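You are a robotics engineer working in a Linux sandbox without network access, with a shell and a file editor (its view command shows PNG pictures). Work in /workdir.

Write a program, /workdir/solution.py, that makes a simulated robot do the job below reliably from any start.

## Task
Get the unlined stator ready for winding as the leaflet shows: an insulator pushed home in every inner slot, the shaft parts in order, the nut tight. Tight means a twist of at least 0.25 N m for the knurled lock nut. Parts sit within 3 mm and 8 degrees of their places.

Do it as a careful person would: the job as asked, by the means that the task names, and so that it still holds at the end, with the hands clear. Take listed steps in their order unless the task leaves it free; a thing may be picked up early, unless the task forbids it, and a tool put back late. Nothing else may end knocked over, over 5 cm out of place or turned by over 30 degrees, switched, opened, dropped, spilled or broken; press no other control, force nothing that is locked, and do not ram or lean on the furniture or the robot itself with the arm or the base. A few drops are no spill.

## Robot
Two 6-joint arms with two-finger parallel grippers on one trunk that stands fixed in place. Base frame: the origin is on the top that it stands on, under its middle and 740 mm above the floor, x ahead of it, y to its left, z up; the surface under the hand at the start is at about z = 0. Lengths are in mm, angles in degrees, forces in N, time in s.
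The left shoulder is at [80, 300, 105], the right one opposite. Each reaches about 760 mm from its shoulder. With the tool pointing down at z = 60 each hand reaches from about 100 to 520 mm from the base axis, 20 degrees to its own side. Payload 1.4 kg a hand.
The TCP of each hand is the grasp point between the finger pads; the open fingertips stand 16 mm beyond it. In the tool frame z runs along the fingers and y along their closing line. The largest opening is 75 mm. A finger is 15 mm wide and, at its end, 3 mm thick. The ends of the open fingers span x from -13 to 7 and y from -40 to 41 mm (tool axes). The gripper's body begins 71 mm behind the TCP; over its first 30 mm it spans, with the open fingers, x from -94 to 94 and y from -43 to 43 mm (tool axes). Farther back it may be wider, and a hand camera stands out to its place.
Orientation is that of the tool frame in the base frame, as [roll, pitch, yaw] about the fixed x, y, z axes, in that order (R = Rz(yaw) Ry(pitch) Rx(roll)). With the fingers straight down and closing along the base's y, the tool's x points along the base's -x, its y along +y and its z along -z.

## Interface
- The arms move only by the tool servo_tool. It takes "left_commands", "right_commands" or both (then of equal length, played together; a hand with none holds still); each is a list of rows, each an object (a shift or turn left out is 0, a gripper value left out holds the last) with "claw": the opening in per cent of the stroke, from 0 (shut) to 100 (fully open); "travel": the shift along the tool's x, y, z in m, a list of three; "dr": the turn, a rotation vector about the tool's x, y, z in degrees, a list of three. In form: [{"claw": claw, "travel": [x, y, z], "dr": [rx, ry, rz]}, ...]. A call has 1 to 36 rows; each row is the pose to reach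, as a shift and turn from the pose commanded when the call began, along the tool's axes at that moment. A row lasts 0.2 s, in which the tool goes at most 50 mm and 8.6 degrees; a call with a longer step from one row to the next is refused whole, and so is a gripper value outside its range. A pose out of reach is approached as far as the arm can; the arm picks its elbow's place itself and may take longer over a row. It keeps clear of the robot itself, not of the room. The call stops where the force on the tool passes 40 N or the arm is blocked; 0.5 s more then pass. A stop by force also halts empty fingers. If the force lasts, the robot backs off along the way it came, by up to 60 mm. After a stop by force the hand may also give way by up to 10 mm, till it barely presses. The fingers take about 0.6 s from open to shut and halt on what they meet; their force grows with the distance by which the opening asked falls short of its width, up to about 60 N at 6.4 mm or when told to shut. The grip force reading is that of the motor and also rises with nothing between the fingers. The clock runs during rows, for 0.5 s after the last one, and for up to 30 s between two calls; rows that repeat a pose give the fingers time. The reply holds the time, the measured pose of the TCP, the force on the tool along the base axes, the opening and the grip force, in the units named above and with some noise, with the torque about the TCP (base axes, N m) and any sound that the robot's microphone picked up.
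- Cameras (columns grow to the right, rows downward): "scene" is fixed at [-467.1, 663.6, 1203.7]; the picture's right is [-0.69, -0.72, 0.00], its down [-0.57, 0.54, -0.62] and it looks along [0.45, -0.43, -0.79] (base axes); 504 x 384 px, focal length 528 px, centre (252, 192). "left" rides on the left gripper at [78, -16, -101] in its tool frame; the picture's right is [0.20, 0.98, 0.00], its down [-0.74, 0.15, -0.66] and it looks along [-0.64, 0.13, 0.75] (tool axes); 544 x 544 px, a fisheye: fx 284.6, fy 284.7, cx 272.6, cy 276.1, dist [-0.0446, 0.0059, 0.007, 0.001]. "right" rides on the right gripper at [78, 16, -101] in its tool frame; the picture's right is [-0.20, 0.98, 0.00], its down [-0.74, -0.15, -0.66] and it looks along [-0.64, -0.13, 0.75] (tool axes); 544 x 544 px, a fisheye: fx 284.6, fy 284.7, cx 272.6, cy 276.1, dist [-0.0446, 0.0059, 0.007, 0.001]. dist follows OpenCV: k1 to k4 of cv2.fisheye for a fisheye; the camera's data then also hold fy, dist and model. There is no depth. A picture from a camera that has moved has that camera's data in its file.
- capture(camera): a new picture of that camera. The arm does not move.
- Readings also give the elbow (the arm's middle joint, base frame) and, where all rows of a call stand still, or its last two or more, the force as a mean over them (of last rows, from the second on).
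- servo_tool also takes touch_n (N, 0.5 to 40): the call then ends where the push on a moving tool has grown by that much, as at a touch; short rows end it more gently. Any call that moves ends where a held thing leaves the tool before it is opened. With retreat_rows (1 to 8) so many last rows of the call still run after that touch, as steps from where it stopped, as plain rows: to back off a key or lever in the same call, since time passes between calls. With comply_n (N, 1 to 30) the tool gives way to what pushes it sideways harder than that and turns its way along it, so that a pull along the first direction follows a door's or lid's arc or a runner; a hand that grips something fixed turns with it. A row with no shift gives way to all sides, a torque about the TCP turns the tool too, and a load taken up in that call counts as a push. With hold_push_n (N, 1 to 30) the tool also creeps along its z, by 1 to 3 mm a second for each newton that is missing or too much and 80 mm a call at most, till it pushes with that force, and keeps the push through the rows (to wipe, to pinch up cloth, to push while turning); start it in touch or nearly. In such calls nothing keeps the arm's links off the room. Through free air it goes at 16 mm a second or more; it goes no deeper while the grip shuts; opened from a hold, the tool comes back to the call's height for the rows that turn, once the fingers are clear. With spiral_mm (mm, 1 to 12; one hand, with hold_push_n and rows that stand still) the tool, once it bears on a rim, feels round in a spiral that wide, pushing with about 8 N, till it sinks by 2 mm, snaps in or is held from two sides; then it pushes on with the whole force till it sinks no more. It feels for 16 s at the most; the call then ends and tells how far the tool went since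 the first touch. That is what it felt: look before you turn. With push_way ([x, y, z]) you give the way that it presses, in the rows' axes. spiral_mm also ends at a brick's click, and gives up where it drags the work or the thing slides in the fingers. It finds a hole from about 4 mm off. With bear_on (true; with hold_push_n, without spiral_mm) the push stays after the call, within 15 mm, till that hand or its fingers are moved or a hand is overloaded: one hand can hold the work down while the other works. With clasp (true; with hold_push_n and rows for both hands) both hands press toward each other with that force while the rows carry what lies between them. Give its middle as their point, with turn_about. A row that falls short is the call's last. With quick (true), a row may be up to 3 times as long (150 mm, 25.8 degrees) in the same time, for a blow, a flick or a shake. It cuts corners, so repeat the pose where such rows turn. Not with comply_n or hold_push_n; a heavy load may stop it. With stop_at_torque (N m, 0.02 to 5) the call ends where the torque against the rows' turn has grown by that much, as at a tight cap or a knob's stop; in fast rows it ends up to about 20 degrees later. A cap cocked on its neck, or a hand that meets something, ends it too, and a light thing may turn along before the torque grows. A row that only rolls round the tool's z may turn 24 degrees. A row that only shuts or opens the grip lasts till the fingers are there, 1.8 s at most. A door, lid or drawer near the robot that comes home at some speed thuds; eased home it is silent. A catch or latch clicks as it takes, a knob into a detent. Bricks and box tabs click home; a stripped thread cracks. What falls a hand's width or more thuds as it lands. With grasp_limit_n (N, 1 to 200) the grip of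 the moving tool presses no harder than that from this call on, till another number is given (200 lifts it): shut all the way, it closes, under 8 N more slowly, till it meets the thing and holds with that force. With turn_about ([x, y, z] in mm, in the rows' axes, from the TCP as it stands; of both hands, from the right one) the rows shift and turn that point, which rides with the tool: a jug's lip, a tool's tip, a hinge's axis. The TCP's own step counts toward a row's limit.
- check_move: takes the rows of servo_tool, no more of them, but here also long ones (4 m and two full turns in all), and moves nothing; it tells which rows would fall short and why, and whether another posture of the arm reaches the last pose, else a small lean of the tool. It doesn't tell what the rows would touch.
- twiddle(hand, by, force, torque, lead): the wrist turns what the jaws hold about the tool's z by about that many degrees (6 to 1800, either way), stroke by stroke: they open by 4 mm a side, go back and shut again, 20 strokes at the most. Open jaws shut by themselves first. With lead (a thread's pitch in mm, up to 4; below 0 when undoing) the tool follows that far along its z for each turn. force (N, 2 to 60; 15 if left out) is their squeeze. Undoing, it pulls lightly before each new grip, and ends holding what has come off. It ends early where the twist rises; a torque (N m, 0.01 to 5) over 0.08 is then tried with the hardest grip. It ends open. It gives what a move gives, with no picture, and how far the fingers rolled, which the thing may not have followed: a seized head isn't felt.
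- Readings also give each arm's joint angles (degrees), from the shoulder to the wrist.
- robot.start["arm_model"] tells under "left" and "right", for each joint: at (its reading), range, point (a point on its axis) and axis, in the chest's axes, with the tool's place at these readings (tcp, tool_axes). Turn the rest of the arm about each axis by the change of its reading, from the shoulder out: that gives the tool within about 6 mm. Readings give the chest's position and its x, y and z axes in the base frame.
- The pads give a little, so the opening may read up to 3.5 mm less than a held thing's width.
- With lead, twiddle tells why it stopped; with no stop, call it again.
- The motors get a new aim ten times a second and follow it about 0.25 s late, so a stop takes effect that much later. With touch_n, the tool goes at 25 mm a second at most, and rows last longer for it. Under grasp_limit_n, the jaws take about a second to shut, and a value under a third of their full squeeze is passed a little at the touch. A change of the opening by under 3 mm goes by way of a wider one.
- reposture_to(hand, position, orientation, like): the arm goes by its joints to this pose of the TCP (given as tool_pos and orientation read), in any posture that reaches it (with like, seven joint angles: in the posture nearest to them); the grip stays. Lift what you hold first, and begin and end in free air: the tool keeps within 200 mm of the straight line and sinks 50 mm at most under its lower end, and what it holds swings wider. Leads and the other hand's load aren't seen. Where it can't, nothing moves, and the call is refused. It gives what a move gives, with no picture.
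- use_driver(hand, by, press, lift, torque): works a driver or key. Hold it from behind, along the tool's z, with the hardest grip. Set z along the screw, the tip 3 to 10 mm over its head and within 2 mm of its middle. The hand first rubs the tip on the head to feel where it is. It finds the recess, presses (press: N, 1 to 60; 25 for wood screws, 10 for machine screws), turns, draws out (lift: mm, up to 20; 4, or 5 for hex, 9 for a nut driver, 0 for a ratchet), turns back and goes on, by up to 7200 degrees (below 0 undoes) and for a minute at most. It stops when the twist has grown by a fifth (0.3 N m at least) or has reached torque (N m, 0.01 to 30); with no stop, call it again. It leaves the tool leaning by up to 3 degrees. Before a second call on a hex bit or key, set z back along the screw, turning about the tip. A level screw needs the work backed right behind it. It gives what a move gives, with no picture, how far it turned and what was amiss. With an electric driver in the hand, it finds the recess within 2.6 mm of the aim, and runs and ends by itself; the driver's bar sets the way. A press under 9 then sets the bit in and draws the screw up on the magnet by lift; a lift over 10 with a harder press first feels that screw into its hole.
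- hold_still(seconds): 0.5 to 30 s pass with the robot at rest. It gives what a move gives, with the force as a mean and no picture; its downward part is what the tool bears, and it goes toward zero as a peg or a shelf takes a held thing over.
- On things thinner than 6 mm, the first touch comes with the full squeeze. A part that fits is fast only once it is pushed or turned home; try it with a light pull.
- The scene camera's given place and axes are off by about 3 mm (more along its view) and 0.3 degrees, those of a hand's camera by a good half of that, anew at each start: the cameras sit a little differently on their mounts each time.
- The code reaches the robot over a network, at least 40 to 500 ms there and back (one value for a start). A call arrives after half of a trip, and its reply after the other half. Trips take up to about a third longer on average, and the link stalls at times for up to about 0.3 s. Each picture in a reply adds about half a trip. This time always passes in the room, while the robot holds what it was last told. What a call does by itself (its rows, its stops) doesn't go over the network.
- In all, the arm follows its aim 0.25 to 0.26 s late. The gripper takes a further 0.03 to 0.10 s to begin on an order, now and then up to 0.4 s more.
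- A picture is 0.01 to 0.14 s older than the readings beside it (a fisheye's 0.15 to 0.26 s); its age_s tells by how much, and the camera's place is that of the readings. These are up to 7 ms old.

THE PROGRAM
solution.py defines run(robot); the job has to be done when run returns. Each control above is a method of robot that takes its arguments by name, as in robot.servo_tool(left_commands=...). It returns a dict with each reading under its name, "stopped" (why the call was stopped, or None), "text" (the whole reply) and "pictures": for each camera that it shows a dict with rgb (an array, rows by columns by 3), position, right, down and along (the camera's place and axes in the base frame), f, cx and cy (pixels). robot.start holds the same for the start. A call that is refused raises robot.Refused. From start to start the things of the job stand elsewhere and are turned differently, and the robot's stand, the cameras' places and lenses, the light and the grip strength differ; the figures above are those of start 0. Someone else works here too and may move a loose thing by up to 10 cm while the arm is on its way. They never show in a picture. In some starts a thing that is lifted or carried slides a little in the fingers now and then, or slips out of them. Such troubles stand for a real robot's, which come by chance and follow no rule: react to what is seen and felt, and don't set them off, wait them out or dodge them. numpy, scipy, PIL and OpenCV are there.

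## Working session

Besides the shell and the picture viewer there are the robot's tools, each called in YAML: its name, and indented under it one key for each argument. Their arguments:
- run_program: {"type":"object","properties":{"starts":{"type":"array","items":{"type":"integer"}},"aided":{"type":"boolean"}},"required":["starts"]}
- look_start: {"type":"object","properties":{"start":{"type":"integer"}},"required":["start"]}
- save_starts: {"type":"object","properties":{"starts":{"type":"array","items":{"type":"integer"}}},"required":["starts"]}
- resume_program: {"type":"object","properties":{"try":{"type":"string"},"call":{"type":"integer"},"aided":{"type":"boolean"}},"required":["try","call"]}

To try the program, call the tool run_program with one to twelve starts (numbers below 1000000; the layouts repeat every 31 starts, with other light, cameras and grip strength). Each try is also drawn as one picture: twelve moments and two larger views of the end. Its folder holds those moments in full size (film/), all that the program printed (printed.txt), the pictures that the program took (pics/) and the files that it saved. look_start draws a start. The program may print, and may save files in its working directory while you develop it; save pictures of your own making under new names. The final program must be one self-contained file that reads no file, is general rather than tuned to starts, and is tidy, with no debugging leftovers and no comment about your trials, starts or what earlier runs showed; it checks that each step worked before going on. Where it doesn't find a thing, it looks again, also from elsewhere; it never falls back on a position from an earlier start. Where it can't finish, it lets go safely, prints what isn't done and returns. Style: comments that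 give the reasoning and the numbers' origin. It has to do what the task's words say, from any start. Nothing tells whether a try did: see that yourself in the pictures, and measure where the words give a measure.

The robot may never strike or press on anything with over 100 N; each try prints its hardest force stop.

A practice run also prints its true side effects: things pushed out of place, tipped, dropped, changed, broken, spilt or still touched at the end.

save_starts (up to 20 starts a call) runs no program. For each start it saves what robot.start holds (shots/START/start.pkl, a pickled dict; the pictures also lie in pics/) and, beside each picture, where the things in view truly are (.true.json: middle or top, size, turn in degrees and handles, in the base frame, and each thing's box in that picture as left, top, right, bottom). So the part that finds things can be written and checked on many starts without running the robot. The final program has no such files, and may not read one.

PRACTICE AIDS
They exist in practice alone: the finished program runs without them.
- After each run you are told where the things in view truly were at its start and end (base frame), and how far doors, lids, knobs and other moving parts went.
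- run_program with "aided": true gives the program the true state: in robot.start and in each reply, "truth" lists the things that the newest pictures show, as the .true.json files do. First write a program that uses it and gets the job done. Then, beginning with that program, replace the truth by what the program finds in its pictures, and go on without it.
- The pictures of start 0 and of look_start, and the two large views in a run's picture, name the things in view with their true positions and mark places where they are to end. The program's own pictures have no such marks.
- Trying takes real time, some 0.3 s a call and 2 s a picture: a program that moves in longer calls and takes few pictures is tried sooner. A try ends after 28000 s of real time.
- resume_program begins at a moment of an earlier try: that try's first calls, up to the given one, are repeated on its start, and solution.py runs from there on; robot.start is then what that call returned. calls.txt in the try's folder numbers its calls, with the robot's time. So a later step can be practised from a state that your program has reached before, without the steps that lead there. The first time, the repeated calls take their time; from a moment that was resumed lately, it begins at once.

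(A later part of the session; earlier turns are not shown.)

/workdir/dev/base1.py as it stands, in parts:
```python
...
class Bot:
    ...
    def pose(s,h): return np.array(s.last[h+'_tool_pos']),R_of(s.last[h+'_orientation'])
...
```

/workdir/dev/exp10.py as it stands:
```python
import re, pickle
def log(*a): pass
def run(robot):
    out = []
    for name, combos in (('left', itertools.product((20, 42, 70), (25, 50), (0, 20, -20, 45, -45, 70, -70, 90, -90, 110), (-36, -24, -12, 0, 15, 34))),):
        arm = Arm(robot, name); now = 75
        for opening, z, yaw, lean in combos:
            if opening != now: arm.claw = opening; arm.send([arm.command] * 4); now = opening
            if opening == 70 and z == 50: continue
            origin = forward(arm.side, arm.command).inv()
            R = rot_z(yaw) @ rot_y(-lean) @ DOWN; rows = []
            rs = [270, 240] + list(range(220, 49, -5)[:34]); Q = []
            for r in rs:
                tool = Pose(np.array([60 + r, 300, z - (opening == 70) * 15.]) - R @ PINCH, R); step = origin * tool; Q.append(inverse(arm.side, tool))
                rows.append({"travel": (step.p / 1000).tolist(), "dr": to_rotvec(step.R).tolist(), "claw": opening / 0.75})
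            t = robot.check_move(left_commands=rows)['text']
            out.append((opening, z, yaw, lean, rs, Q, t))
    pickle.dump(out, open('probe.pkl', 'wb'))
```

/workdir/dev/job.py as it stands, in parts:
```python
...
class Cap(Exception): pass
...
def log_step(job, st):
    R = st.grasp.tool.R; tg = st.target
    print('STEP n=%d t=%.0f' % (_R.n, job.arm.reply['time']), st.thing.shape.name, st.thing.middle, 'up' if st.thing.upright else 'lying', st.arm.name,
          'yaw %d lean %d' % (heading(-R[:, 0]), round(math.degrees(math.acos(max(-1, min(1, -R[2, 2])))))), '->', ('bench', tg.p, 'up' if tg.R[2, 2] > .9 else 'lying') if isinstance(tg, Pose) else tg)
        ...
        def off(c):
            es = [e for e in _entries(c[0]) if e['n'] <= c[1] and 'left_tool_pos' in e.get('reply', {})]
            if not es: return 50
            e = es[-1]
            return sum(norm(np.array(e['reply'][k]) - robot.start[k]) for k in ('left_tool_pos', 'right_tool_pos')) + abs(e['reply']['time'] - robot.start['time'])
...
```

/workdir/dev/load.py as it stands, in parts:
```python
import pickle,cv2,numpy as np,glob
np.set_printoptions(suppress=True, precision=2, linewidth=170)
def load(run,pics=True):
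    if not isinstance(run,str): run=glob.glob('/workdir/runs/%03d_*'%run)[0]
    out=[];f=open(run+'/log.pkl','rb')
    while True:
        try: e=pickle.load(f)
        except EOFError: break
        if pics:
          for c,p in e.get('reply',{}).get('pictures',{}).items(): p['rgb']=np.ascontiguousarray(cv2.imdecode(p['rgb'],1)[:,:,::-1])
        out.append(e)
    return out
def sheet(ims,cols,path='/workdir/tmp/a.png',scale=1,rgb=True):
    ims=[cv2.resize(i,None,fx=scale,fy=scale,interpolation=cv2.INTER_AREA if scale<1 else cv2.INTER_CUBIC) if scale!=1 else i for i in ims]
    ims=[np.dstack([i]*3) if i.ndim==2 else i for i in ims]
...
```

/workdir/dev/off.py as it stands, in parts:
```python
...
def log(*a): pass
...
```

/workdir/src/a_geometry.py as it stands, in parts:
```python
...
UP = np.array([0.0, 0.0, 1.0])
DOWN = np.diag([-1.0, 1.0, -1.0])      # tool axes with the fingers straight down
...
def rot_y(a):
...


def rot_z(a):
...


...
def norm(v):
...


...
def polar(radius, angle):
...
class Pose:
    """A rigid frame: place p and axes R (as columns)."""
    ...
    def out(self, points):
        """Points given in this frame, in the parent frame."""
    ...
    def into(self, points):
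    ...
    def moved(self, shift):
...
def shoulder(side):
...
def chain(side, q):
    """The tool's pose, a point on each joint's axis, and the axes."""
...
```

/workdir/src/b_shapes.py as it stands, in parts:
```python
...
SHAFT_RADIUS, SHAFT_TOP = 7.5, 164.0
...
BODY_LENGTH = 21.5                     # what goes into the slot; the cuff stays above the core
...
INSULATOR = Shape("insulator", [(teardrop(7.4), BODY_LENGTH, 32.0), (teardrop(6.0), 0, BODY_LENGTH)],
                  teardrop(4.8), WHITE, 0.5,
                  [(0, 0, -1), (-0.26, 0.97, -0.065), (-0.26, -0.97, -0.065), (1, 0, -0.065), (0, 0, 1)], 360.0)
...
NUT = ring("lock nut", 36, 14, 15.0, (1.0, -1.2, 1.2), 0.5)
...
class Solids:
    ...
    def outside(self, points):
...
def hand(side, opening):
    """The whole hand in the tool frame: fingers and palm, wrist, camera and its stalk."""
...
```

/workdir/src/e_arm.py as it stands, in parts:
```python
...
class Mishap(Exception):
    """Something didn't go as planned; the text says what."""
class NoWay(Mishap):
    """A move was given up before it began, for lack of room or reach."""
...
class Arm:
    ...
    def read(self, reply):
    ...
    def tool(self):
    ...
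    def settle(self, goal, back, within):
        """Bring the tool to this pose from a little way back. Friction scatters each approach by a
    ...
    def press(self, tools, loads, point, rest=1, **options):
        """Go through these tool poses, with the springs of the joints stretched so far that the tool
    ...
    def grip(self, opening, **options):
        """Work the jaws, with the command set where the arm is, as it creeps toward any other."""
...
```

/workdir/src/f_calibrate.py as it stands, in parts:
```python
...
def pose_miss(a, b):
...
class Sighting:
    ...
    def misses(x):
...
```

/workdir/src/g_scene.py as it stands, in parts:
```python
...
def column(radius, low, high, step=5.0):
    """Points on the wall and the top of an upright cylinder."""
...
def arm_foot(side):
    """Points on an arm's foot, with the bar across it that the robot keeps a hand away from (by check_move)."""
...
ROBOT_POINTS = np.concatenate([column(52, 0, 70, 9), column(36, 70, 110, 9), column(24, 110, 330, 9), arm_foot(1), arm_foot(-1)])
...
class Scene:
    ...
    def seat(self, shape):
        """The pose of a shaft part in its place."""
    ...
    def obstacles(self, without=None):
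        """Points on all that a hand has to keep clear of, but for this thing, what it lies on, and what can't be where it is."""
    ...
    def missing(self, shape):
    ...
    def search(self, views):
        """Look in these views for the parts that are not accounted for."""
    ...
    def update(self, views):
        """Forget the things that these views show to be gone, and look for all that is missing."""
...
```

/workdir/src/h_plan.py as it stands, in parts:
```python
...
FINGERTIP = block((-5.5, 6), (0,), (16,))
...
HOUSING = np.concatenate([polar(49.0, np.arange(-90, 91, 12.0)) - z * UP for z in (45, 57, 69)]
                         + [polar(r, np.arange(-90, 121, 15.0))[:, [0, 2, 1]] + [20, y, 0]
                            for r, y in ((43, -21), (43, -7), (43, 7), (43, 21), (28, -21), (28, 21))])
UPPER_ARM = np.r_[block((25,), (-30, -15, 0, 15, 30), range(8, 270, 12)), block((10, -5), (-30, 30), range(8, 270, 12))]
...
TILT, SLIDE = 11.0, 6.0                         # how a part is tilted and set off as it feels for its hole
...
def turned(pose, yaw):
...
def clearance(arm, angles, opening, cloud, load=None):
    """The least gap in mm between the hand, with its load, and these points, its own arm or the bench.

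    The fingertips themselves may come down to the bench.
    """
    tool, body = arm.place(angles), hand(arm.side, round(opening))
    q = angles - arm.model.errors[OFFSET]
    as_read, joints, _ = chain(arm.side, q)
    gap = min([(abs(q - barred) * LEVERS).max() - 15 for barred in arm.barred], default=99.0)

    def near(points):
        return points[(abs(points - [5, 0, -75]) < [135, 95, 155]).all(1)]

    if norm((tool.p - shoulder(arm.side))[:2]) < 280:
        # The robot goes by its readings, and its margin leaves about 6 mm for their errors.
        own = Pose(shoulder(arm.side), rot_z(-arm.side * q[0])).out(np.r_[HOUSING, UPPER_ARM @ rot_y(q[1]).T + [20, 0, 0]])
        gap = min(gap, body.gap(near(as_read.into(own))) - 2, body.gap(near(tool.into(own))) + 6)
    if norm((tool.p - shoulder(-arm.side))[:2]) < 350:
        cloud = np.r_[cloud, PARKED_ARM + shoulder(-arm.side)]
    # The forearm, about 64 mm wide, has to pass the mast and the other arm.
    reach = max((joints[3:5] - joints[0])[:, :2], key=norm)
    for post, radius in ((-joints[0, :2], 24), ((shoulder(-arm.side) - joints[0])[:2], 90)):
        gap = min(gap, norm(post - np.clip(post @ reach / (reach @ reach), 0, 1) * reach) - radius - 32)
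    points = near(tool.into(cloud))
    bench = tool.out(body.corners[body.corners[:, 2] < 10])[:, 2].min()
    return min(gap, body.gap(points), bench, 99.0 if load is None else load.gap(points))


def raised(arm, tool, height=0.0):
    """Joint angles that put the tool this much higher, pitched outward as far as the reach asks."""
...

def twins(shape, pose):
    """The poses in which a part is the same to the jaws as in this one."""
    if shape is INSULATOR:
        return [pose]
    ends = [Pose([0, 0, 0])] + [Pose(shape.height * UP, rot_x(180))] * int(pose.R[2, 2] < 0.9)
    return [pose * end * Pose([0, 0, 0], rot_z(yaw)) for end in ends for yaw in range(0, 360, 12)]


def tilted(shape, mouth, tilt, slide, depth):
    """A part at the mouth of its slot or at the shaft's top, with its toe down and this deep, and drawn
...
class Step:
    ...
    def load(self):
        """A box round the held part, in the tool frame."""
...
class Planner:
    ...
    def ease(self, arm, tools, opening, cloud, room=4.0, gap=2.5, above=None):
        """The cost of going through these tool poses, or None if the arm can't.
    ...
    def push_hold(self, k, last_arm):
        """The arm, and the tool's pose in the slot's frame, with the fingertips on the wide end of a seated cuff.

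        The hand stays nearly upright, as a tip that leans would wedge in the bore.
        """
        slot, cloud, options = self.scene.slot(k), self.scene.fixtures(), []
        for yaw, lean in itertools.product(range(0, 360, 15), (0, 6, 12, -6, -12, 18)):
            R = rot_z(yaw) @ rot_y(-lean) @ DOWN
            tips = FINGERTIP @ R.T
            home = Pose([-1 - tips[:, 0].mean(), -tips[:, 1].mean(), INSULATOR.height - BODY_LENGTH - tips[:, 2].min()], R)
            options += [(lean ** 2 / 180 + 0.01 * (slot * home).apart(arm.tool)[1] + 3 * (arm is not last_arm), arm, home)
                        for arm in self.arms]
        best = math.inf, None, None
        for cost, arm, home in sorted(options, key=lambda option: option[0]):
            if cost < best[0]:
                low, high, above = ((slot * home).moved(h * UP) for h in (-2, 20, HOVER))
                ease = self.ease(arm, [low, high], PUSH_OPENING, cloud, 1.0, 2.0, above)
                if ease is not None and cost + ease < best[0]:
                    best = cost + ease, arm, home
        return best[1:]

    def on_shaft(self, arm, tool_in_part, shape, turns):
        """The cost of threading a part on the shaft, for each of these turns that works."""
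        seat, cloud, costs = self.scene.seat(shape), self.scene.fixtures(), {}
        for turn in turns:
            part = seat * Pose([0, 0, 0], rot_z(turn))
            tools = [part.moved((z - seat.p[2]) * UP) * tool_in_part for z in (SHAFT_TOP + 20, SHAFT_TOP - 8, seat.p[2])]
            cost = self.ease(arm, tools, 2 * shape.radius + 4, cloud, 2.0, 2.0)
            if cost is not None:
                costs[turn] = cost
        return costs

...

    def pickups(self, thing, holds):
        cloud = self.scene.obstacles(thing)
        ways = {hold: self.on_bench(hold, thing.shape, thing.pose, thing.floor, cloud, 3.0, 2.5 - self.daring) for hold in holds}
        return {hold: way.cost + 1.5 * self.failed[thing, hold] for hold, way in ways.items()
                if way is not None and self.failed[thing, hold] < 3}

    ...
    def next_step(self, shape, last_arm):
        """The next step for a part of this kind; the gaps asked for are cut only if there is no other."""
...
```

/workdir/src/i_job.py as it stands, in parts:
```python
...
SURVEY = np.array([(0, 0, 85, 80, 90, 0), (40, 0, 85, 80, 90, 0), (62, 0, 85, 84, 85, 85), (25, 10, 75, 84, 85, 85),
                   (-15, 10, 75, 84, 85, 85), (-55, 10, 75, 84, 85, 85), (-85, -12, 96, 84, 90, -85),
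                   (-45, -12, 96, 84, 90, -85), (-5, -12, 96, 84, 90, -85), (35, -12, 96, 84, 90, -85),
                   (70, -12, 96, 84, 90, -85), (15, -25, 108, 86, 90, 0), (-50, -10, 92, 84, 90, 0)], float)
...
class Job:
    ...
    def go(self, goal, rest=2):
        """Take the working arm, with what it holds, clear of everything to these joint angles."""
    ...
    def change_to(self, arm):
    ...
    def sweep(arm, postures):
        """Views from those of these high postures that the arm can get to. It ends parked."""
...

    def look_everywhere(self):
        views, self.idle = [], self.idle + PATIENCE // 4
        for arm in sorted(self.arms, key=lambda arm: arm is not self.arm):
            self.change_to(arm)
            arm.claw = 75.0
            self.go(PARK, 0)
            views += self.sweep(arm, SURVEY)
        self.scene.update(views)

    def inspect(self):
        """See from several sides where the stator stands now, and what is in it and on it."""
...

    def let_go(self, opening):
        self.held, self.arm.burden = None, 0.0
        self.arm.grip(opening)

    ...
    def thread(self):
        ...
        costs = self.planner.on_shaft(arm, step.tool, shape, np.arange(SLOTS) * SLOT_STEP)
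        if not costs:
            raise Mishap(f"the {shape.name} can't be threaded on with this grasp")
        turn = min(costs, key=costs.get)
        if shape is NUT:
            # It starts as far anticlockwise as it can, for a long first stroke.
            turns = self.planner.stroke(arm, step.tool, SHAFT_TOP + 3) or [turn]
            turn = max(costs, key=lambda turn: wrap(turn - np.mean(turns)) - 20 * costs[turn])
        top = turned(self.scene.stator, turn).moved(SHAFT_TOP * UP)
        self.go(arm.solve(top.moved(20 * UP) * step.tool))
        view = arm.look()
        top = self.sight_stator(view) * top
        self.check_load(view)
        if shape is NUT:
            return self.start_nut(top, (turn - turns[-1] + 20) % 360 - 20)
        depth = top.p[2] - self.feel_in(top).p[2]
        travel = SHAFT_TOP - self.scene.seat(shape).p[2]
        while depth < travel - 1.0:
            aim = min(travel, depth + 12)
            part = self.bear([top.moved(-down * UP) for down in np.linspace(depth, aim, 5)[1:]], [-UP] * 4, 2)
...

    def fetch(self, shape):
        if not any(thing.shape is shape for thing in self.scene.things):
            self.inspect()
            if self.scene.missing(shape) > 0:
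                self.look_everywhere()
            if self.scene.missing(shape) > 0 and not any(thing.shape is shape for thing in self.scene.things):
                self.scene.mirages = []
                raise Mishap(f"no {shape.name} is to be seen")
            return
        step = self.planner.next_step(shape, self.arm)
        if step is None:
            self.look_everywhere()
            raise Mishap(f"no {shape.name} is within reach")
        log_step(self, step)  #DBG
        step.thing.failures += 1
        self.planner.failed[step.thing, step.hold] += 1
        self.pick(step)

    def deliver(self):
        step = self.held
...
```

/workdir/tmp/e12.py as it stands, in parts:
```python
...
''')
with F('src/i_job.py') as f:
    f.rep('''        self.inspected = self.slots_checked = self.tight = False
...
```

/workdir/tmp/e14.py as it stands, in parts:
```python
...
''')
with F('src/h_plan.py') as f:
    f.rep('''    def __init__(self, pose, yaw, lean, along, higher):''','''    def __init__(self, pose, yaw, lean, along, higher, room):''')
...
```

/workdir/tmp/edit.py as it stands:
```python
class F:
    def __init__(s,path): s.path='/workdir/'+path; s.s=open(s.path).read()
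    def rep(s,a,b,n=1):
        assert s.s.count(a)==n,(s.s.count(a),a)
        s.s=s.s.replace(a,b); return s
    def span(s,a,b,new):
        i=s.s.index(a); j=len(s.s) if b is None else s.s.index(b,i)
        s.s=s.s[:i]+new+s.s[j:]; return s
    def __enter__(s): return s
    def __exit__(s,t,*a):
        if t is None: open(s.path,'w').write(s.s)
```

```bash
cd /workdir && export OMP_NUM_THREADS=1 && cat > tmp/bar.py <<'E'
exec(open('dev/off.py').read())
import re as _re
np.set_printoptions(suppress=True,precision=0,linewidth=200)
for f in sorted(glob.glob('runs/0[23][0789]_*/printed.txt')):
    if f[5:8]=='020': continue
    for l in open(f):
        m=_re.search(r'(\d+) barred (\w+) \[(.*?)\]',l)
        if not m: continue
        side=1 if m[2]=='left' else -1; q=np.array(m[3].split(),float); tool,joints,_=chain(side,q)
        op=66 if 'start90' in f or 'start59' in f else 29
        body=hand(side,op); own=Pose(shoulder(side),rot_z(-side*q[0]))
        def g(P):
            d=np.maximum.reduceat(body.outside(tool.into(P)),body.firsts,1); return '%4.0f/%d'%(d.min(),np.unravel_index(d.argmin(),d.shape)[1])
        mast=np.concatenate([column(52,0,70,9),column(36,70,110,9),column(24,110,330,9)])
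        print(f[5:16],m[1],m[2][0],q,tool.p,'hous',g(own.out(HOUSING)),'upper',g(own.out(UPPER_ARM@rot_y(q[1]).T+[20,0,0])),'mast',g(mast),'foot',g(arm_foot(side)),'cam',tool.out([89,-16*side,-118]),'wrist',joints[4],'z',tool.R[:,2].round(2)*100)
E
python3 tmp/bar.py; ls runs/030_start90/film | head -20; ls -la tmp/*probe* runs/*/probe.pkl 2>/dev/null; ls dev tmp | tr '\n' ' '
```

```text
027_start40 201 l [  1. -33. 149.  66. 114. -98.] [185. 404.  65.] hous    5/2 upper   30/2 mast  209/2 foot   26/2 cam [187. 440. 209.] wrist [181. 298. 200.] z [ -2.  40. -92.]
027_start47 310 r [ 34. -22. 138.  75.  86.  29.] [ 111. -225.   69.] hous    4/1 upper   22/2 mast  126/0 foot    3/0 cam [  46. -212.  202.] wrist [ 187. -214.  223.] z [-20.  -5. -98.]
027_start47 407 r [ 30. -10. 136.  77.  82.  23.] [ 109. -224.   67.] hous    9/1 upper   18/5 mast  136/0 foot    1/1 cam [  74. -208.  211.] wrist [ 216. -209.  201.] z [-40.  -7. -91.]
027_start47 482 r [ 40. -21. 138.  74.  87.  21.] [ 108. -227.   65.] hous    7/1 upper   12/5 mast  140/0 foot   -2/0 cam [  42. -230.  198.] wrist [ 180. -200.  219.] z [-18.  -8. -98.]
027_start47 487 r [ 37.  -8. 135.  76.  85.  17.] [ 108. -228.   65.] hous   12/1 upper   17/5 mast  136/0 foot   -2/0 cam [  69. -220.  209.] wrist [ 208. -188.  200.] z [-37. -16. -91.]
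027_start47 492 r [ 45. -36. 139.  75.  90.  29.] [ 107. -225.   81.] hous    2/1 upper   17/5 mast  140/0 foot    7/0 cam [  14. -236.  197.] wrist [ 145. -216.  248.] z [   2.    1. -100.]
027_start47 500 r [ 27.  -1. 134.  78.  80.  20.] [ 109. -227.   64.] hous   11/1 upper   21/5 mast  141/2 foot   -1/0 cam [  96. -206.  211.] wrist [ 235. -210.  180.] z [-53.  -9. -84.]
027_start47 502 r [ 41. -37. 139.  76.  90.  37.] [ 108. -225.   81.] hous   -1/1 upper   15/1 mast  131/0 foot    7/1 cam [  15. -217.  197.] wrist [ 147. -224.  248.] z [   3.    1. -100.]
027_start47 504 r [ 41. -37. 139.  76.  90.  37.] [ 108. -225.   81.] hous   -1/1 upper   15/1 mast  131/0 foot    7/1 cam [  15. -217.  197.] wrist [ 147. -224.  248.] z [   3.    1. -100.]
027_start47 506 r [ 45. -36. 139.  75.  90.  28.] [ 107. -226.   81.] hous    2/1 upper   14/5 mast  140/0 foot    7/0 cam [  14. -239.  197.] wrist [ 145. -215.  248.] z [   2.    1. -100.]
027_start47 507 r [ 41. -37. 139.  76.  90.  37.] [ 108. -225.   81.] hous   -1/1 upper   15/1 mast  131/0 foot    7/1 cam [  15. -217.  197.] wrist [ 147. -224.  248.] z [   3.    1. -100.]
027_start47 511 r [ 11. -17. 141.  76.  77.  36.] [ 114. -227.   64.] hous   -0/1 upper   12/2 mast  101/4 foot   -1/1 cam [  93. -192.  207.] wrist [ 211. -271.  199.] z [-37.  15. -92.]
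027_start48 113 r [ 82.  52.  19.  74. 109. -44.] [219. 222. 205.] hous  268/4 upper  107/4 mast  125/4 foot  279/0 cam [209.  88. 268.] wrist [128. 177. 344.] z [ 40.  49. -78.]
027_start50 309 l [-16. -37. 148.  70.  97.  91.] [171. 308.  42.] hous    4/2 upper   28/0 mast  175/0 foot   28/0 cam [217. 215. 148.] wrist [165. 331. 213.] z [ -4.  12. -99.]
027_start52 659 r [-48.  -7. 140.  78.  76.  25.] [ 142. -303.   66.] hous   -3/1 upper   11/1 mast  192/4 foot   19/1 cam [ 159. -288.  213.] wrist [ 176. -426.  181.] z [-15.  53. -84.]
027_start52 661 r [ 24. -24. 140.  75.  97. -28.] [ 149. -306.   69.] hous    2/0 upper    8/4 mast  178/0 foot   21/0 cam [  97. -344.  203.] wrist [ 193. -240.  222.] z [-11. -19. -98.]
027_start53 229 l [-24. -22. 135.  78.  86.  20.] [146. 308.  82.] hous    7/0 upper   18/5 mast  168/4 foot   21/0 cam [114. 254. 217.] wrist [202. 365. 235.] z [-15. -15. -98.]
027_start60 488 r [-16.  -1. 123.  80.  80.  -3.] [ 186. -308.   87.] hous   51/1 upper   11/4 mast  189/1 foot   56/1 cam [ 146. -306.  230.] wrist [ 277. -361.  222.] z [-31.  27. -91.]
028_start42 408 l [ 10. -37. 144.  64.  88. -33.] [178. 298.  58.] hous    7/5 upper    5/4 mast  197/1 foot   39/1 cam [ 84. 354. 159.] wrist [183. 279. 229.] z [ 16.  -6. -99.]
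028_start55 571 r [ 85.  12. 111.  35.  98.  24.] [96. 65. 41.] hous  118/4 upper  104/4 mast  -10/4 foot  105/4 cam [ 21. -40. 115.] wrist [ 90.  40. 211.] z [ 16.  36. -92.]
028_start59 494 l [102. -21. 136.  67.  93. -31.] [ 63. 167.  65.] hous   22/4 upper   20/4 mast   27/2 foot    6/1 cam [106. 241. 187.] wrist [ 25. 132. 229.] z [   5.    1. -100.]
028_start59 495 l [100. -25. 137.  66.  90. -33.] [ 63. 168.  65.] hous   19/4 upper   18/4 mast   31/2 foot    7/1 cam [112. 248. 180.] wrist [ 33. 141. 232.] z [   0.   -3. -100.]
028_start59 496 l [105. -15. 133.  69.  95. -28.] [ 62. 166.  67.] hous   28/4 upper   19/4 mast   21/2 foot    9/1 cam [ 96. 230. 196.] wrist [ 12. 119. 224.] z [ 12.   9. -99.]
028_start59 500 l [ 95.  -4. 134.  63.  93.  -2.] [ 60. 168.  34.] hous   11/4 upper    3/4 mast   10/2 foot    5/1 cam [ 46. 229. 168.] wrist [ 43.  88. 185.] z [  7.  23. -97.]
028_start59 502 l [ 98. -30. 139.  65.  88. -34.] [ 60. 169.  67.] hous   14/4 upper   16/4 mast   39/2 foot    6/1 cam [115. 258. 174.] wrist [ 39. 155. 237.] z [ -5. -11. -99.]
028_start59 507 l [ 96. -26. 144.  56.  90. -38.] [ 73. 155.  39.] hous   18/4 upper   24/4 mast   31/2 foot   -1/1 cam [123. 243. 148.] wrist [ 44. 142. 208.] z [ -0. -11. -99.]
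028_start59 512 l [100. -22. 144.  55.  90. -32.] [ 59. 163.  29.] hous   10/4 upper   12/4 mast   23/0 foot    0/1 cam [108. 245. 142.] wrist [ 30. 140. 197.] z [  -0.   -6. -100.]
030_start71 385 r [  85.   42.   40.   83.  120. -110.] [220. 186. 204.] hous  319/0 upper  137/0 mast   75/2 foot  286/2 cam [236. 163. 350.] wrist [ 98. 150. 320.] z [ 51.  17. -84.]
030_start78 402 r [ 39. -20. 138.  72.  87.  21.] [ 115. -224.   63.] hous   13/1 upper   16/5 mast  138/0 foot    5/0 cam [  47. -227.  195.] wrist [ 184. -198.  218.] z [-17.  -8. -98.]
030_start78 473 r [ 37.  -4. 136.  72.  84.  18.] [ 113. -221.   50.] hous   21/2 upper   19/5 mast  134/0 foot    8/0 cam [  76. -212.  193.] wrist [ 215. -182.  183.] z [-38. -16. -91.]
030_start78 524 r [ 30.  -8. 136.  76.  82.  22.] [ 112. -226.   63.] hous   10/1 upper   17/5 mast  137/0 foot    3/0 cam [  77. -208.  206.] wrist [ 219. -209.  196.] z [-40.  -8. -91.]
030_start78 529 r [ 39. -19. 142.  67.  87.  22.] [ 112. -224.   42.] hous   11/2 upper    8/5 mast  137/0 foot    6/0 cam [  44. -226.  174.] wrist [ 182. -200.  197.] z [-17.  -7. -98.]
030_start78 534 r [ 34. -20. 142.  69.  85.  28.] [ 110. -222.   49.] hous    7/2 upper   18/5 mast  127/0 foot    6/0 cam [  47. -212.  184.] wrist [ 188. -213.  202.] z [-21.  -3. -98.]
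030_start78 539 r [ 46. -17. 137.  73.  88.  15.] [ 113. -223.   63.] hous   18/1 upper    8/4 mast  137/0 foot    1/0 cam [  50. -238.  197.] wrist [ 178. -180.  217.] z [-17. -13. -98.]
030_start78 544 r [ 34. -13. 137.  73.  85.  22.] [ 116. -225.   60.] hous   13/1 upper   15/5 mast  133/0 foot    7/0 cam [  64. -215.  199.] wrist [ 206. -202.  205.] z [-30.  -9. -95.]
030_start78 549 r [ 26. -16. 138.  75.  82.  30.] [ 115. -222.   66.] hous    6/1 upper   19/2 mast  117/2 foot    6/1 cam [  69. -199.  206.] wrist [ 209. -227.  210.] z [-31.   1. -95.]
030_start78 554 r [ 43. -12. 135.  75.  87.  15.] [ 112. -223.   66.] hous   18/1 upper   11/4 mast  137/0 foot   -1/0 cam [  60. -228.  205.] wrist [ 192. -177.  211.] z [-26. -16. -95.]
030_start78 559 r [ 31.  -4. 136.  72.  80.  24.] [ 114. -212.   53.] hous   19/1 upper   25/5 mast  126/2 foot   11/1 cam [  84. -197.  198.] wrist [ 226. -200.  184.] z [-43.  -5. -90.]
030_start78 564 r [ 41. -11. 139.  68.  87.  16.] [ 115. -224.   41.] hous   18/4 upper   11/4 mast  138/0 foot    9/0 cam [  61. -227.  179.] wrist [ 196. -183.  188.] z [-25. -14. -96.]
030_start79 113 r [ 82.  49.  24.  72. 110. -44.] [221. 220. 206.] hous  266/4 upper  107/4 mast  125/4 foot  279/0 cam [209.  86. 268.] wrist [128. 175. 344.] z [ 41.  48. -77.]
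030_start88 456 l [ 43. -33. 134.  72.  88. -83.] [197. 221.  98.] hous   47/2 upper   70/2 mast  138/2 foot   65/1 cam [229. 316. 208.] wrist [160. 206. 265.] z [  6. -12. -99.]
030_start90 521 l [125.   9. 129.  70. 108. -27.] [ 43. 154.  44.] hous   40/1 upper   30/4 mast   12/0 foot    3/1 cam [ 45. 176. 191.] wrist [-76. 108. 160.] z [ 51.  19. -84.]
030_start90 526 l [123.   1. 131.  69. 107. -32.] [ 50. 152.  53.] hous   35/1 upper   41/4 mast   13/0 foot    5/1 cam [ 65. 182. 197.] wrist [-59. 115. 180.] z [ 44.  13. -89.]
030_start90 528 l [102. -21. 136.  67.  93. -31.] [ 63. 166.  66.] hous   22/4 upper   19/4 mast   27/2 foot    6/1 cam [105. 241. 187.] wrist [ 24. 132. 230.] z [   5.    1. -100.]
030_start90 530 l [100. -25. 137.  66.  91. -33.] [ 63. 167.  66.] hous   19/4 upper   18/4 mast   31/2 foot    7/1 cam [111. 248. 181.] wrist [ 32. 141. 233.] z [   1.   -4. -100.]
030_start90 532 l [105. -15. 133.  69.  96. -28.] [ 62. 165.  67.] hous   28/4 upper   19/4 mast   20/2 foot    9/1 cam [ 96. 230. 197.] wrist [ 12. 119. 225.] z [ 13.   8. -99.]
030_start90 536 l [ 95.  -3. 133.  63.  93.  -2.] [ 59. 166.  34.] hous   11/4 upper    5/4 mast    8/2 foot    5/1 cam [ 45. 228. 168.] wrist [ 42.  86. 185.] z [  8.  22. -97.]
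030_start90 541 l [132.   7. 131.  71. 113. -32.] [ 41. 151.  53.] hous   34/1 upper   40/4 mast   35/0 foot    6/1 cam [ 39. 172. 200.] wrist [-92. 134. 161.] z [ 59.   6. -81.]
030_start90 546 l [101. -22. 145.  54.  91. -32.] [ 59. 163.  26.] hous    9/4 upper   10/4 mast   21/0 foot    0/1 cam [107. 246. 139.] wrist [ 29. 140. 194.] z [   0.   -6. -100.]
030_start90 551 l [109. -16. 133.  68.  96. -35.] [ 57. 160.  67.] hous   27/1 upper   35/4 mast   15/0 foot    9/1 cam [104. 216. 197.] wrist [ -2. 124. 225.] z [ 14.   6. -99.]
030_start90 559 l [116.  -3. 120.  85. 104. -27.] [ 58. 158. 112.] hous   31/1 upper   35/4 mast   12/0 foot   35/1 cam [ 69. 190. 257.] wrist [-39.  98. 241.] z [ 39.  23. -89.]
030_start90 561 l [116.  -1. 127.  75. 105. -27.] [ 60. 156.  74.] hous   34/1 upper   30/4 mast    6/0 foot   16/1 cam [ 70. 192. 218.] wrist [-38. 100. 204.] z [ 39.  20. -90.]
030_start90 563 l [ 98. -28. 139.  64.  88. -35.] [ 62. 166.  65.] hous   18/4 upper   19/4 mast   35/2 foot    7/1 cam [115. 253. 174.] wrist [ 40. 149. 235.] z [  -4.   -9. -100.]
00_0s.png
01_34s.png
02_74s.png
03_113s.png
04_164s.png
05_266s.png
06_343s.png
07_478s.png
08_659s.png
09_812s.png
10_954s.png
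11_1114s.png
-rw-r--r-- 1 agent agent  936484 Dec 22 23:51 runs/023_start0/probe.pkl
-rw-r--r-- 1 agent agent 1131540 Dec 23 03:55 runs/025_start0/probe.pkl
dev: base0.py base1.py common.py exp1.py exp10.py exp11.py exp2.py exp3.py exp4.py exp5.py exp6.py exp7.py exp8.py exp9.py hooks.py inhand.py job.py load.py off.py r1.py r2.py r3.py r4.py resume.json spy.py steps.py truth.py vis0.py  tmp: a.png b.png b47.png b48.png b52.png bar.py c1.py c2.py c3.py cm.py cmd.py cov.py cov2.py d0.txt d1.txt e1.py e10.py e11.py e12.py e13.py e14.py e2.py e3.py e4.py e5.py e6.py e7.py e8.py e9.py edit.py fit.py g1.py g1.txt g2.txt gen.py gen2.py ih.py ih2.py ims0.pkl ims1.pkl k.py kin.py l0.txt l1.txt lay.pkl lay.py leaf.py lift.py lm.py m0.png m1.png m2.png m3.png mc1.py mc_a.txt mc_b.txt mont.py mv.py n1.py o0 o0.txt o1 o1.txt obs.pkl oor.py oor2.py p1.py p1_0.txt p1_1.txt p2.py p3.py p4.py p5.py p6.py p7.py ph1.py ph2.py pr1.py pr2.pkl pr2.py pr3.py pr4.py pr5.py q1.py q2.py q3.py q4.py q5.py q6.py ring.py rings.pkl rs.py rs2.py s0.png s1.png s1.py s2.py s47.py s53.py st1.py st2.py st3.py st4.py st5.py st6.py st7.py st8.py st_32.pkl st_33.pkl st_38.pkl st_40.pkl st_41.pkl st_42.pkl st_44.pkl st_45.pkl st_46.pkl st_47.pkl st_48.pkl st_49.pkl st_50.pkl st_51.pkl st_52.pkl st_53.pkl st_54.pkl st_55.pkl st_56.pkl st_57.pkl st_58.pkl st_59.pkl st_60.pkl st_61.pkl strays.pkl sum1.py sv.py sv2.py t.py t2.py t3.py tab.py v.py v1.py v2.py v3.py v4.py v5.py v6.py v7.py v8.py v9.py z1.py z2.py zs.pkl 
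```

```bash
cd /workdir && export OMP_NUM_THREADS=1 && cat tmp/o0.txt; cat > tmp/bar2.py <<'E'
exec(open('dev/off.py').read())
np.set_printoptions(suppress=True,precision=0,linewidth=200)
mast=np.concatenate([column(52,0,70,9),column(36,70,110,9),column(24,110,330,9)]); feet=np.r_[arm_foot(1),arm_foot(-1)]
def entries(run):
    f=open(run+'/log.pkl','rb')
    while True:
        try: yield pickle.load(f)
        except EOFError: return
for run in sorted(glob.glob('runs/030_*')+glob.glob('runs/028_*')+glob.glob('runs/027_*')):
    out=[]
    for e in entries(run):
        if e['call']!='servo_tool' or 'reply' not in e: continue
        r=e['reply']
        if r.get('stopped') or 'out of reach' in r['text']: continue
        for n,side in (('left',1),('right',-1)):
            if not e['args'].get(n+'_commands'): continue
            p=np.array(r[n+'_tool_pos'])
            if p[0]>170 or p[2]>130: continue
            tool=Pose(p,Rotation.from_euler('xyz',r[n+'_orientation'],degrees=True).as_matrix()); body=hand(side,round(r[n+'_grip_width']))
            for nm,P in (('mast',mast),('foot',feet)):
                d=np.maximum.reduceat(body.outside(tool.into(P)),body.firsts,1)
                if d.min()<16: out.append((round(d.min()),nm,int(np.unravel_index(d.argmin(),d.shape)[1]),e['n'],round(r[n+'_grip_width']),p.round().tolist()))
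    if out: print(run[5:],sorted(out)[:4])
E
python3 tmp/bar2.py; grep -n "claw\|opening" dev/exp11.py dev/exp10.py tmp/pr5.py | head
```

```text
027_start32 [(9, 'foot', 0, 592, 66, [69.0, -131.0, 29.0]), (9, 'foot', 0, 593, 66, [70.0, -130.0, 27.0]), (13, 'mast', 2, 172, 28, [149.0, -10.0, 42.0]), (13, 'mast', 2, 173, 14, [149.0, -10.0, 42.0])]
027_start38 [(5, 'mast', 4, 507, 29, [107.0, 85.0, 40.0]), (6, 'mast', 0, 497, 29, [111.0, 88.0, 43.0]), (6, 'mast', 4, 508, 29, [106.0, 86.0, 38.0]), (6, 'mast', 4, 509, 14, [105.0, 86.0, 38.0])]
027_start45 [(12, 'mast', 1, 568, 37, [127.0, 34.0, 26.0]), (12, 'mast', 1, 569, 37, [128.0, 33.0, 26.0]), (12, 'mast', 4, 125, 29, [136.0, -52.0, 48.0]), (12, 'mast', 4, 126, 17, [136.0, -52.0, 48.0])]
027_start47 [(0, 'foot', 0, 420, 47, [102.0, 171.0, 35.0]), (1, 'foot', 0, 421, 47, [105.0, 169.0, 24.0]), (2, 'foot', 0, 354, 47, [105.0, 169.0, 27.0]), (2, 'foot', 0, 413, 47, [105.0, 171.0, 29.0])]
027_start48 [(4, 'mast', 4, 294, 29, [113.0, -21.0, 56.0]), (4, 'mast', 4, 295, 14, [112.0, -20.0, 56.0]), (5, 'mast', 4, 296, 14, [113.0, -20.0, 78.0]), (6, 'mast', 4, 291, 29, [116.0, -20.0, 102.0])]
027_start50 [(3, 'mast', 1, 781, 75, [110.0, -83.0, 128.0]), (13, 'mast', 1, 784, 75, [113.0, -62.0, 119.0]), (15, 'foot', 0, 647, 39, [156.0, 227.0, 39.0])]
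027_start52 [(3, 'mast', 4, 544, 14, [122.0, 55.0, 22.0]), (3, 'mast', 4, 545, 14, [122.0, 54.0, 45.0]), (4, 'mast', 4, 543, 28, [122.0, 56.0, 21.0]), (8, 'mast', 4, 541, 28, [120.0, 57.0, 56.0])]
027_start60 [(-3, 'foot', 1, 680, 38, [94.0, 418.0, 40.0]), (-3, 'foot', 1, 681, 38, [95.0, 418.0, 42.0]), (-2, 'foot', 1, 679, 38, [96.0, 419.0, 43.0]), (-1, 'foot', 1, 692, 38, [99.0, 422.0, 44.0])]
028_start33 [(6, 'foot', 0, 462, 34, [132.0, 319.0, 34.0]), (8, 'foot', 0, 473, 34, [133.0, 319.0, 36.0]), (8, 'foot', 0, 476, 34, [133.0, 319.0, 35.0]), (8, 'foot', 0, 478, 75, [140.0, 330.0, 80.0])]
028_start51 [(10, 'foot', 0, 463, 47, [150.0, 384.0, 18.0]), (13, 'foot', 0, 464, 47, [153.0, 385.0, 18.0]), (14, 'foot', 0, 559, 39, [137.0, 266.0, 38.0]), (15, 'foot', 0, 560, 39, [138.0, 267.0, 38.0])]
028_start55 [(-1, 'mast', 4, 569, 67, [96.0, 65.0, 76.0]), (-1, 'mast', 4, 572, 67, [96.0, 64.0, 98.0]), (4, 'mast', 0, 579, 67, [100.0, 64.0, 36.0]), (8, 'mast', 0, 580, 52, [99.0, 64.0, 35.0])]
028_start57 [(0, 'mast', 1, 694, 37, [119.0, 71.0, 43.0]), (3, 'mast', 1, 691, 22, [118.0, 69.0, 51.0]), (3, 'mast', 2, 692, 22, [118.0, 70.0, 42.0]), (3, 'mast', 2, 693, 22, [118.0, 71.0, 43.0])]
028_start59 [(16, 'foot', 1, 498, 66, [62.0, 166.0, 71.0])]
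030_start64 [(12, 'foot', 0, 445, 32, [136.0, 315.0, 37.0]), (14, 'foot', 0, 446, 22, [136.0, 315.0, 37.0]), (15, 'foot', 0, 447, 15, [136.0, 315.0, 37.0]), (16, 'foot', 0, 448, 14, [136.0, 315.0, 37.0])]
030_start66 [(-2, 'foot', 0, 669, 45, [24.0, -156.0, 34.0]), (-1, 'foot', 0, 668, 45, [25.0, -157.0, 36.0]), (0, 'foot', 0, 667, 45, [24.0, -158.0, 38.0]), (6, 'foot', 0, 670, 29, [24.0, -156.0, 34.0])]
030_start72 [(11, 'foot', 2, 581, 37, [115.0, 133.0, 12.0]), (11, 'foot', 2, 582, 22, [115.0, 133.0, 13.0])]
030_start74 [(-1, 'foot', 2, 526, 23, [134.0, -109.0, 46.0]), (-1, 'foot', 2, 527, 23, [134.0, -108.0, 38.0]), (-1, 'foot', 2, 528, 23, [135.0, -108.0, 38.0]), (0, 'foot', 2, 529, 37, [134.0, -108.0, 38.0])]
030_start78 [(0, 'mast', 0, 381, 29, [123.0, -25.0, 40.0]), (3, 'mast', 0, 380, 29, [125.0, -23.0, 41.0]), (5, 'mast', 0, 382, 14, [124.0, -25.0, 40.0]), (6, 'foot', 0, 552, 28, [111.0, -222.0, 79.0])]
030_start79 [(3, 'mast', 4, 293, 28, [113.0, -23.0, 56.0]), (3, 'mast', 4, 295, 17, [112.0, -23.0, 56.0]), (3, 'mast', 4, 296, 14, [112.0, -23.0, 56.0]), (4, 'mast', 4, 290, 28, [114.0, -21.0, 101.0])]
030_start83 [(11, 'foot', 1, 670, 44, [140.0, -302.0, 24.0]), (13, 'foot', 1, 669, 44, [142.0, -302.0, 23.0]), (14, 'foot', 1, 671, 29, [141.0, -303.0, 24.0])]
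030_start87 [(11, 'mast', 1, 596, 44, [14.0, 102.0, 29.0]), (12, 'foot', 0, 524, 38, [34.0, 444.0, 41.0]), (12, 'mast', 1, 597, 44, [16.0, 103.0, 30.0]), (13, 'foot', 0, 525, 38, [34.0, 444.0, 42.0])]
dev/exp11.py:9:    for opening in (28, 50):
dev/exp11.py:10:        arm.claw = opening; arm.send([arm.command] * 4); n = 0
dev/exp11.py:12:        while n < (520 if opening == 28 else 130):
dev/exp11.py:31:                rows.append({"travel": (step.p / 1000).tolist(), "dr": to_rotvec(step.R).tolist(), "claw": opening / 0.75})
dev/exp11.py:34:            out.append((opening, kind, np.array(Q), t)); n += 1
dev/exp10.py:7:        for opening, z, yaw, lean in combos:
dev/exp10.py:8:            if opening != now: arm.claw = opening; arm.send([arm.command] * 4); now = opening
dev/exp10.py:9:            if opening == 70 and z == 50: continue
dev/exp10.py:14:                tool = Pose(np.array([60 + r, 300, z - (opening == 70) * 15.]) - R @ PINCH, R); step = origin * tool; Q.append(inverse(arm.side, tool))
dev/exp10.py:15:                rows.append({"travel": (step.p / 1000).tolist(), "dr": to_rotvec(step.R).tolist(), "claw": opening / 0.75})
```

```bash
cd /workdir && export OMP_NUM_THREADS=1 && python3 - <<'E'
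import sys
sys.path.insert(0,'tmp')
from edit import F
with F('src/h_plan.py') as f:
    f.rep('''    if norm((tool.p - shoulder(-arm.side))[:2]) < 350:
''','''    if tool.p[0] < 260 and tool.p[2] < 70:
        # At the mast and the feet it refuses some poses that have 10 mm to spare, and takes others that have none.
        gap = min(gap, max(3.0, body.gap(near(as_read.into(ROBOT_POINTS))) - 8))
    if norm((tool.p - shoulder(-arm.side))[:2]) < 350:
''')
    f.rep('''def twins(shape, pose):
''','''def poking(point, yaw, lean):
    """The tool's pose with the shut fingertips just down on this point."""
    R = rot_z(yaw) @ rot_y(-lean) @ DOWN
    tips = FINGERTIP @ R.T
    return Pose(point - np.r_[tips[:, :2].mean(0), tips[:, 2].min()], R)


def twins(shape, pose):
''')
    f.rep('''            R = rot_z(yaw) @ rot_y(-lean) @ DOWN
            tips = FINGERTIP @ R.T
            home = Pose([-1 - tips[:, 0].mean(), -tips[:, 1].mean(), INSULATOR.height - BODY_LENGTH - tips[:, 2].min()], R)
''','''            home = poking([-1, 0, INSULATOR.height - BODY_LENGTH], yaw, lean)
''')
    f.rep('''    def on_shaft(self, arm, tool_in_part, shape, turns):
''','''    def tow_hold(self, thing):
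        """The arm and the tool's pose with the shut fingertips 2 mm deep in a ring's bore, and the shift into the open."""
        cloud, bore, options = self.scene.obstacles(thing), thing.pose.out((thing.shape.height - 2) * UP), []

        def room(shift):
            return np.linalg.norm((cloud[cloud[:, 2] < 70] - bore - shift)[:, :2], axis=1).min()

        shifts = sorted(polar(45.0, np.arange(0, 360, 20)), key=lambda shift: -min(room(shift), room(shift / 2) + 20))
        for (rank, shift), arm, yaw, lean in itertools.product(enumerate(shifts[:3]), self.arms, range(0, 360, 15), (0, 12, 24, -12, -24)):
            tool = poking(bore, yaw, lean)
            cost = self.ease(arm, [tool, tool.moved(shift), tool.moved(shift + 25 * UP)], 0, cloud, above=tool.moved(30 * UP))
            if cost is not None:
                options.append((cost + 0.3 * rank + 0.02 * abs(lean), arm, tool, shift))
        if not options:
            raise NoWay(f"no hand can get at the {thing.shape.name}")
        return min(options, key=lambda option: option[0])[1:]

    def on_shaft(self, arm, tool_in_part, shape, turns):
''')
    f.rep('''            part = seat * Pose([0, 0, 0], rot_z(turn))
            tools = [part.moved((z - seat.p[2]) * UP) * tool_in_part for z in (SHAFT_TOP + 20, SHAFT_TOP - 8, seat.p[2])]
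            cost = self.ease(arm, tools, 2 * shape.radius + 4, cloud, 2.0, 2.0)
''','''            top = turned(self.scene.stator, turn).moved(SHAFT_TOP * UP)
            parts = [top.moved(20 * UP), top.moved(-8 * UP), turned(seat, turn)] + [tilted(shape, top, TILT, SLIDE, -12)] * (shape is not NUT)
            cost = self.ease(arm, [part * tool_in_part for part in parts], 2 * shape.radius + 4, cloud, 2.0, 2.0)
''')
    f.rep('''    def pickups(self, thing, holds):
''','''    def misses(self, thing):
        """How many tries at taking this thing have come to nothing."""
        return sum(count for (what, _), count in self.failed.items() if what is thing)

    def pickups(self, thing, holds):
''')
with F('src/i_job.py') as f:
    f.rep('''    def let_go(self, opening):
''','''    def tow(self, thing):
        """Draw a flat ring out of a spot that is too tight for the open jaws."""
        arm, tool, shift = self.planner.tow_hold(thing)
        log('tow', arm.name, tool.p, tool.R[:, 2], shift)  #DBG
        self.change_to(arm)
        arm.grip(0)
        self.go(raised(arm, tool, 30))
        arm.settle(tool.moved(6 * UP), 12 * UP, 2.0)
        tools = [tool.moved(3 * UP), tool] + [tool.moved(share * shift) for share in np.linspace(0, 1, 12)]
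        arm.press(tools, [0 * UP] * 2 + [-1.5 * UP] * 12, FINGERTIP.mean(0), 2)
        log('towed', pose_miss(arm.tool, tools[-1]))  #DBG
        thing.pose = thing.pose.moved(shift)
        arm.shift(25 * UP)

    def let_go(self, opening):
''')
    f.span('''    def fetch(self, shape):
''','''        log_step(self, step)  #DBG''','''    def fetch(self, shape):
        known = [thing for thing in self.scene.things if thing.shape is shape]
        if not known:
            self.inspect()
            if self.scene.missing(shape) > 0:
                self.look_everywhere(shape)
            if self.scene.missing(shape) > 0 and not any(thing.shape is shape for thing in self.scene.things):
                self.scene.mirages = []
                raise Mishap(f"no {shape.name} is to be seen")
            return
        step = self.planner.next_step(shape, self.arm)
        # A tall part would fall over if it were towed.
        if shape.radius > shape.height and known[0].upright and self.planner.misses(known[0]) % 3 == (2 if step else 0):
            self.planner.failed[known[0], None] += 1
            return self.tow(known[0])
        if step is None:
            self.look_everywhere(shape)
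            raise Mishap(f"no {shape.name} is within reach")
''')
    f.rep('''    def look_everywhere(self):
        views, self.idle''','''    def look_everywhere(self, shape):
        """Survey the bench again. What was known of this kind of part is in doubt, so it has to be found anew."""
        views, self.idle''')
    f.rep('''            views += self.sweep(arm, SURVEY)
        self.scene.update(views)
''','''            views += self.sweep(arm, SURVEY)
        self.scene.things = [thing for thing in self.scene.things if thing.shape is not shape or thing.astray]
        self.scene.update(views)
''')
E
grep -n "def seat" -A3 src/g_scene.py; cat tmp/o0.txt; grep -n -B6 -A3 "something is in" runs/030_start88/printed.txt runs/030_start66/printed.txt | cut -c17-170
```

```text
184:    def seat(self, shape):
185-        """The pose of a shaft part in its place."""
186-        return self.stator.moved((CORE_TOP + sum(s.height for s in SHAFT_PARTS[:SHAFT_PARTS.index(shape)])) * UP)
187-
030_start74 36s 112s [] min 0.73 [] [('insul', 140, [(0.55, [244.0, 18.0, 11.0]), (0.5, [214.0, 17.0, 11.0]), (0.49, [228.0, 235.0, 11.0])]), ('lock ', 40, []), ('black', 40, [])]
/printed.txt-61-    224 close look True [ 0.5 -0.   0.   0.   0.   2. ]
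/printed.txt-62-    226 settle 2.62 [-0.1 -0.2 -0.2  0.1  0.1 -0.1] [ 0.1 -0.1 -0.1 -0.3 -0.   0.2]
/printed.txt-63-    227 settle 3.16 [-0.1  0.2  0.4 -0.4  0.  -0.2] [ 0.  -0.2 -0.3 -0.2  0.   0.1]
/printed.txt-64-    228 settle 2.67 [-0.   0.1  0.4 -0.2 -0.1 -0.1] [-0.1 -0.1 -0.  -0.5  0.1  0. ]
/printed.txt-65-    229 settle 2.46 [-0.   0.1 -0.7  0.6  0.   0.2] [-0.1 -0.   0.2 -0.6 -0.  -0. ]
/printed.txt-66-    230 settle 4.99 [-0.3 -0.3 -0.5  0.3 -0.2 -0.2] [-0.1  0.  -0.2 -0.3 -0.   0.1]
/printed.txt:67:something is in the right hand's way
/printed.txt:68:    230 MISHAP something is in the right hand's way
/printed.txt-69-STEP n=231 t=344 insulator [391.5 -34.   16. ] up right yaw 0 lean 8 -> 3
/printed.txt-70-    234 match 0.82
/printed.txt-71-    234 close look True [ 0.3 -0.2  0.   0.   0.   4.8]

/printed.txt-125-    335 close look True [-0.  -0.4  0.   0.   0.  -0.8]
/printed.txt-126-    337 settle 4.14 [-0.2 -0.2 -0.5  0.5 -0.   0. ] [ 0.1 -0.1  0.2 -0.6  0.2  0.2]
/printed.txt-127-    338 settle 3.1 [ 0.1 -0.2 -0.3  0.5  0.1 -0.2] [ 0.  -0.2 -0.1 -0.3  0.2  0.2]
/printed.txt-128-    339 settle 2.28 [-0.1 -0.   0.6 -0.5  0.  -0.1] [ 0.1 -0.4 -0.3  0.   0.2  0.1]
/printed.txt-129-    340 settle 1.97 [-0.2  0.4 -0.7  0.3 -0.2 -0.2] [ 0.1 -0.4  0.1 -0.3  0.2  0. ]
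/printed.txt-130-    341 settle 4.57 [ 0.2  0.3  0.5 -0.3  0.   0.1] [-0.  -0.2 -0.4 -0.1  0.1 -0.1]
/printed.txt:131:something is in the left hand's way
/printed.txt:132:    341 MISHAP something is in the left hand's way
/printed.txt-133-STEP n=342 t=517 insulator [335.3 -28.8  16. ] up left yaw 180 lean 8 -> 6
/printed.txt-134-    345 match 0.82
/printed.txt-135-    345 close look True [ 0.4 -0.3  0.   0.   0.   2.4]
```

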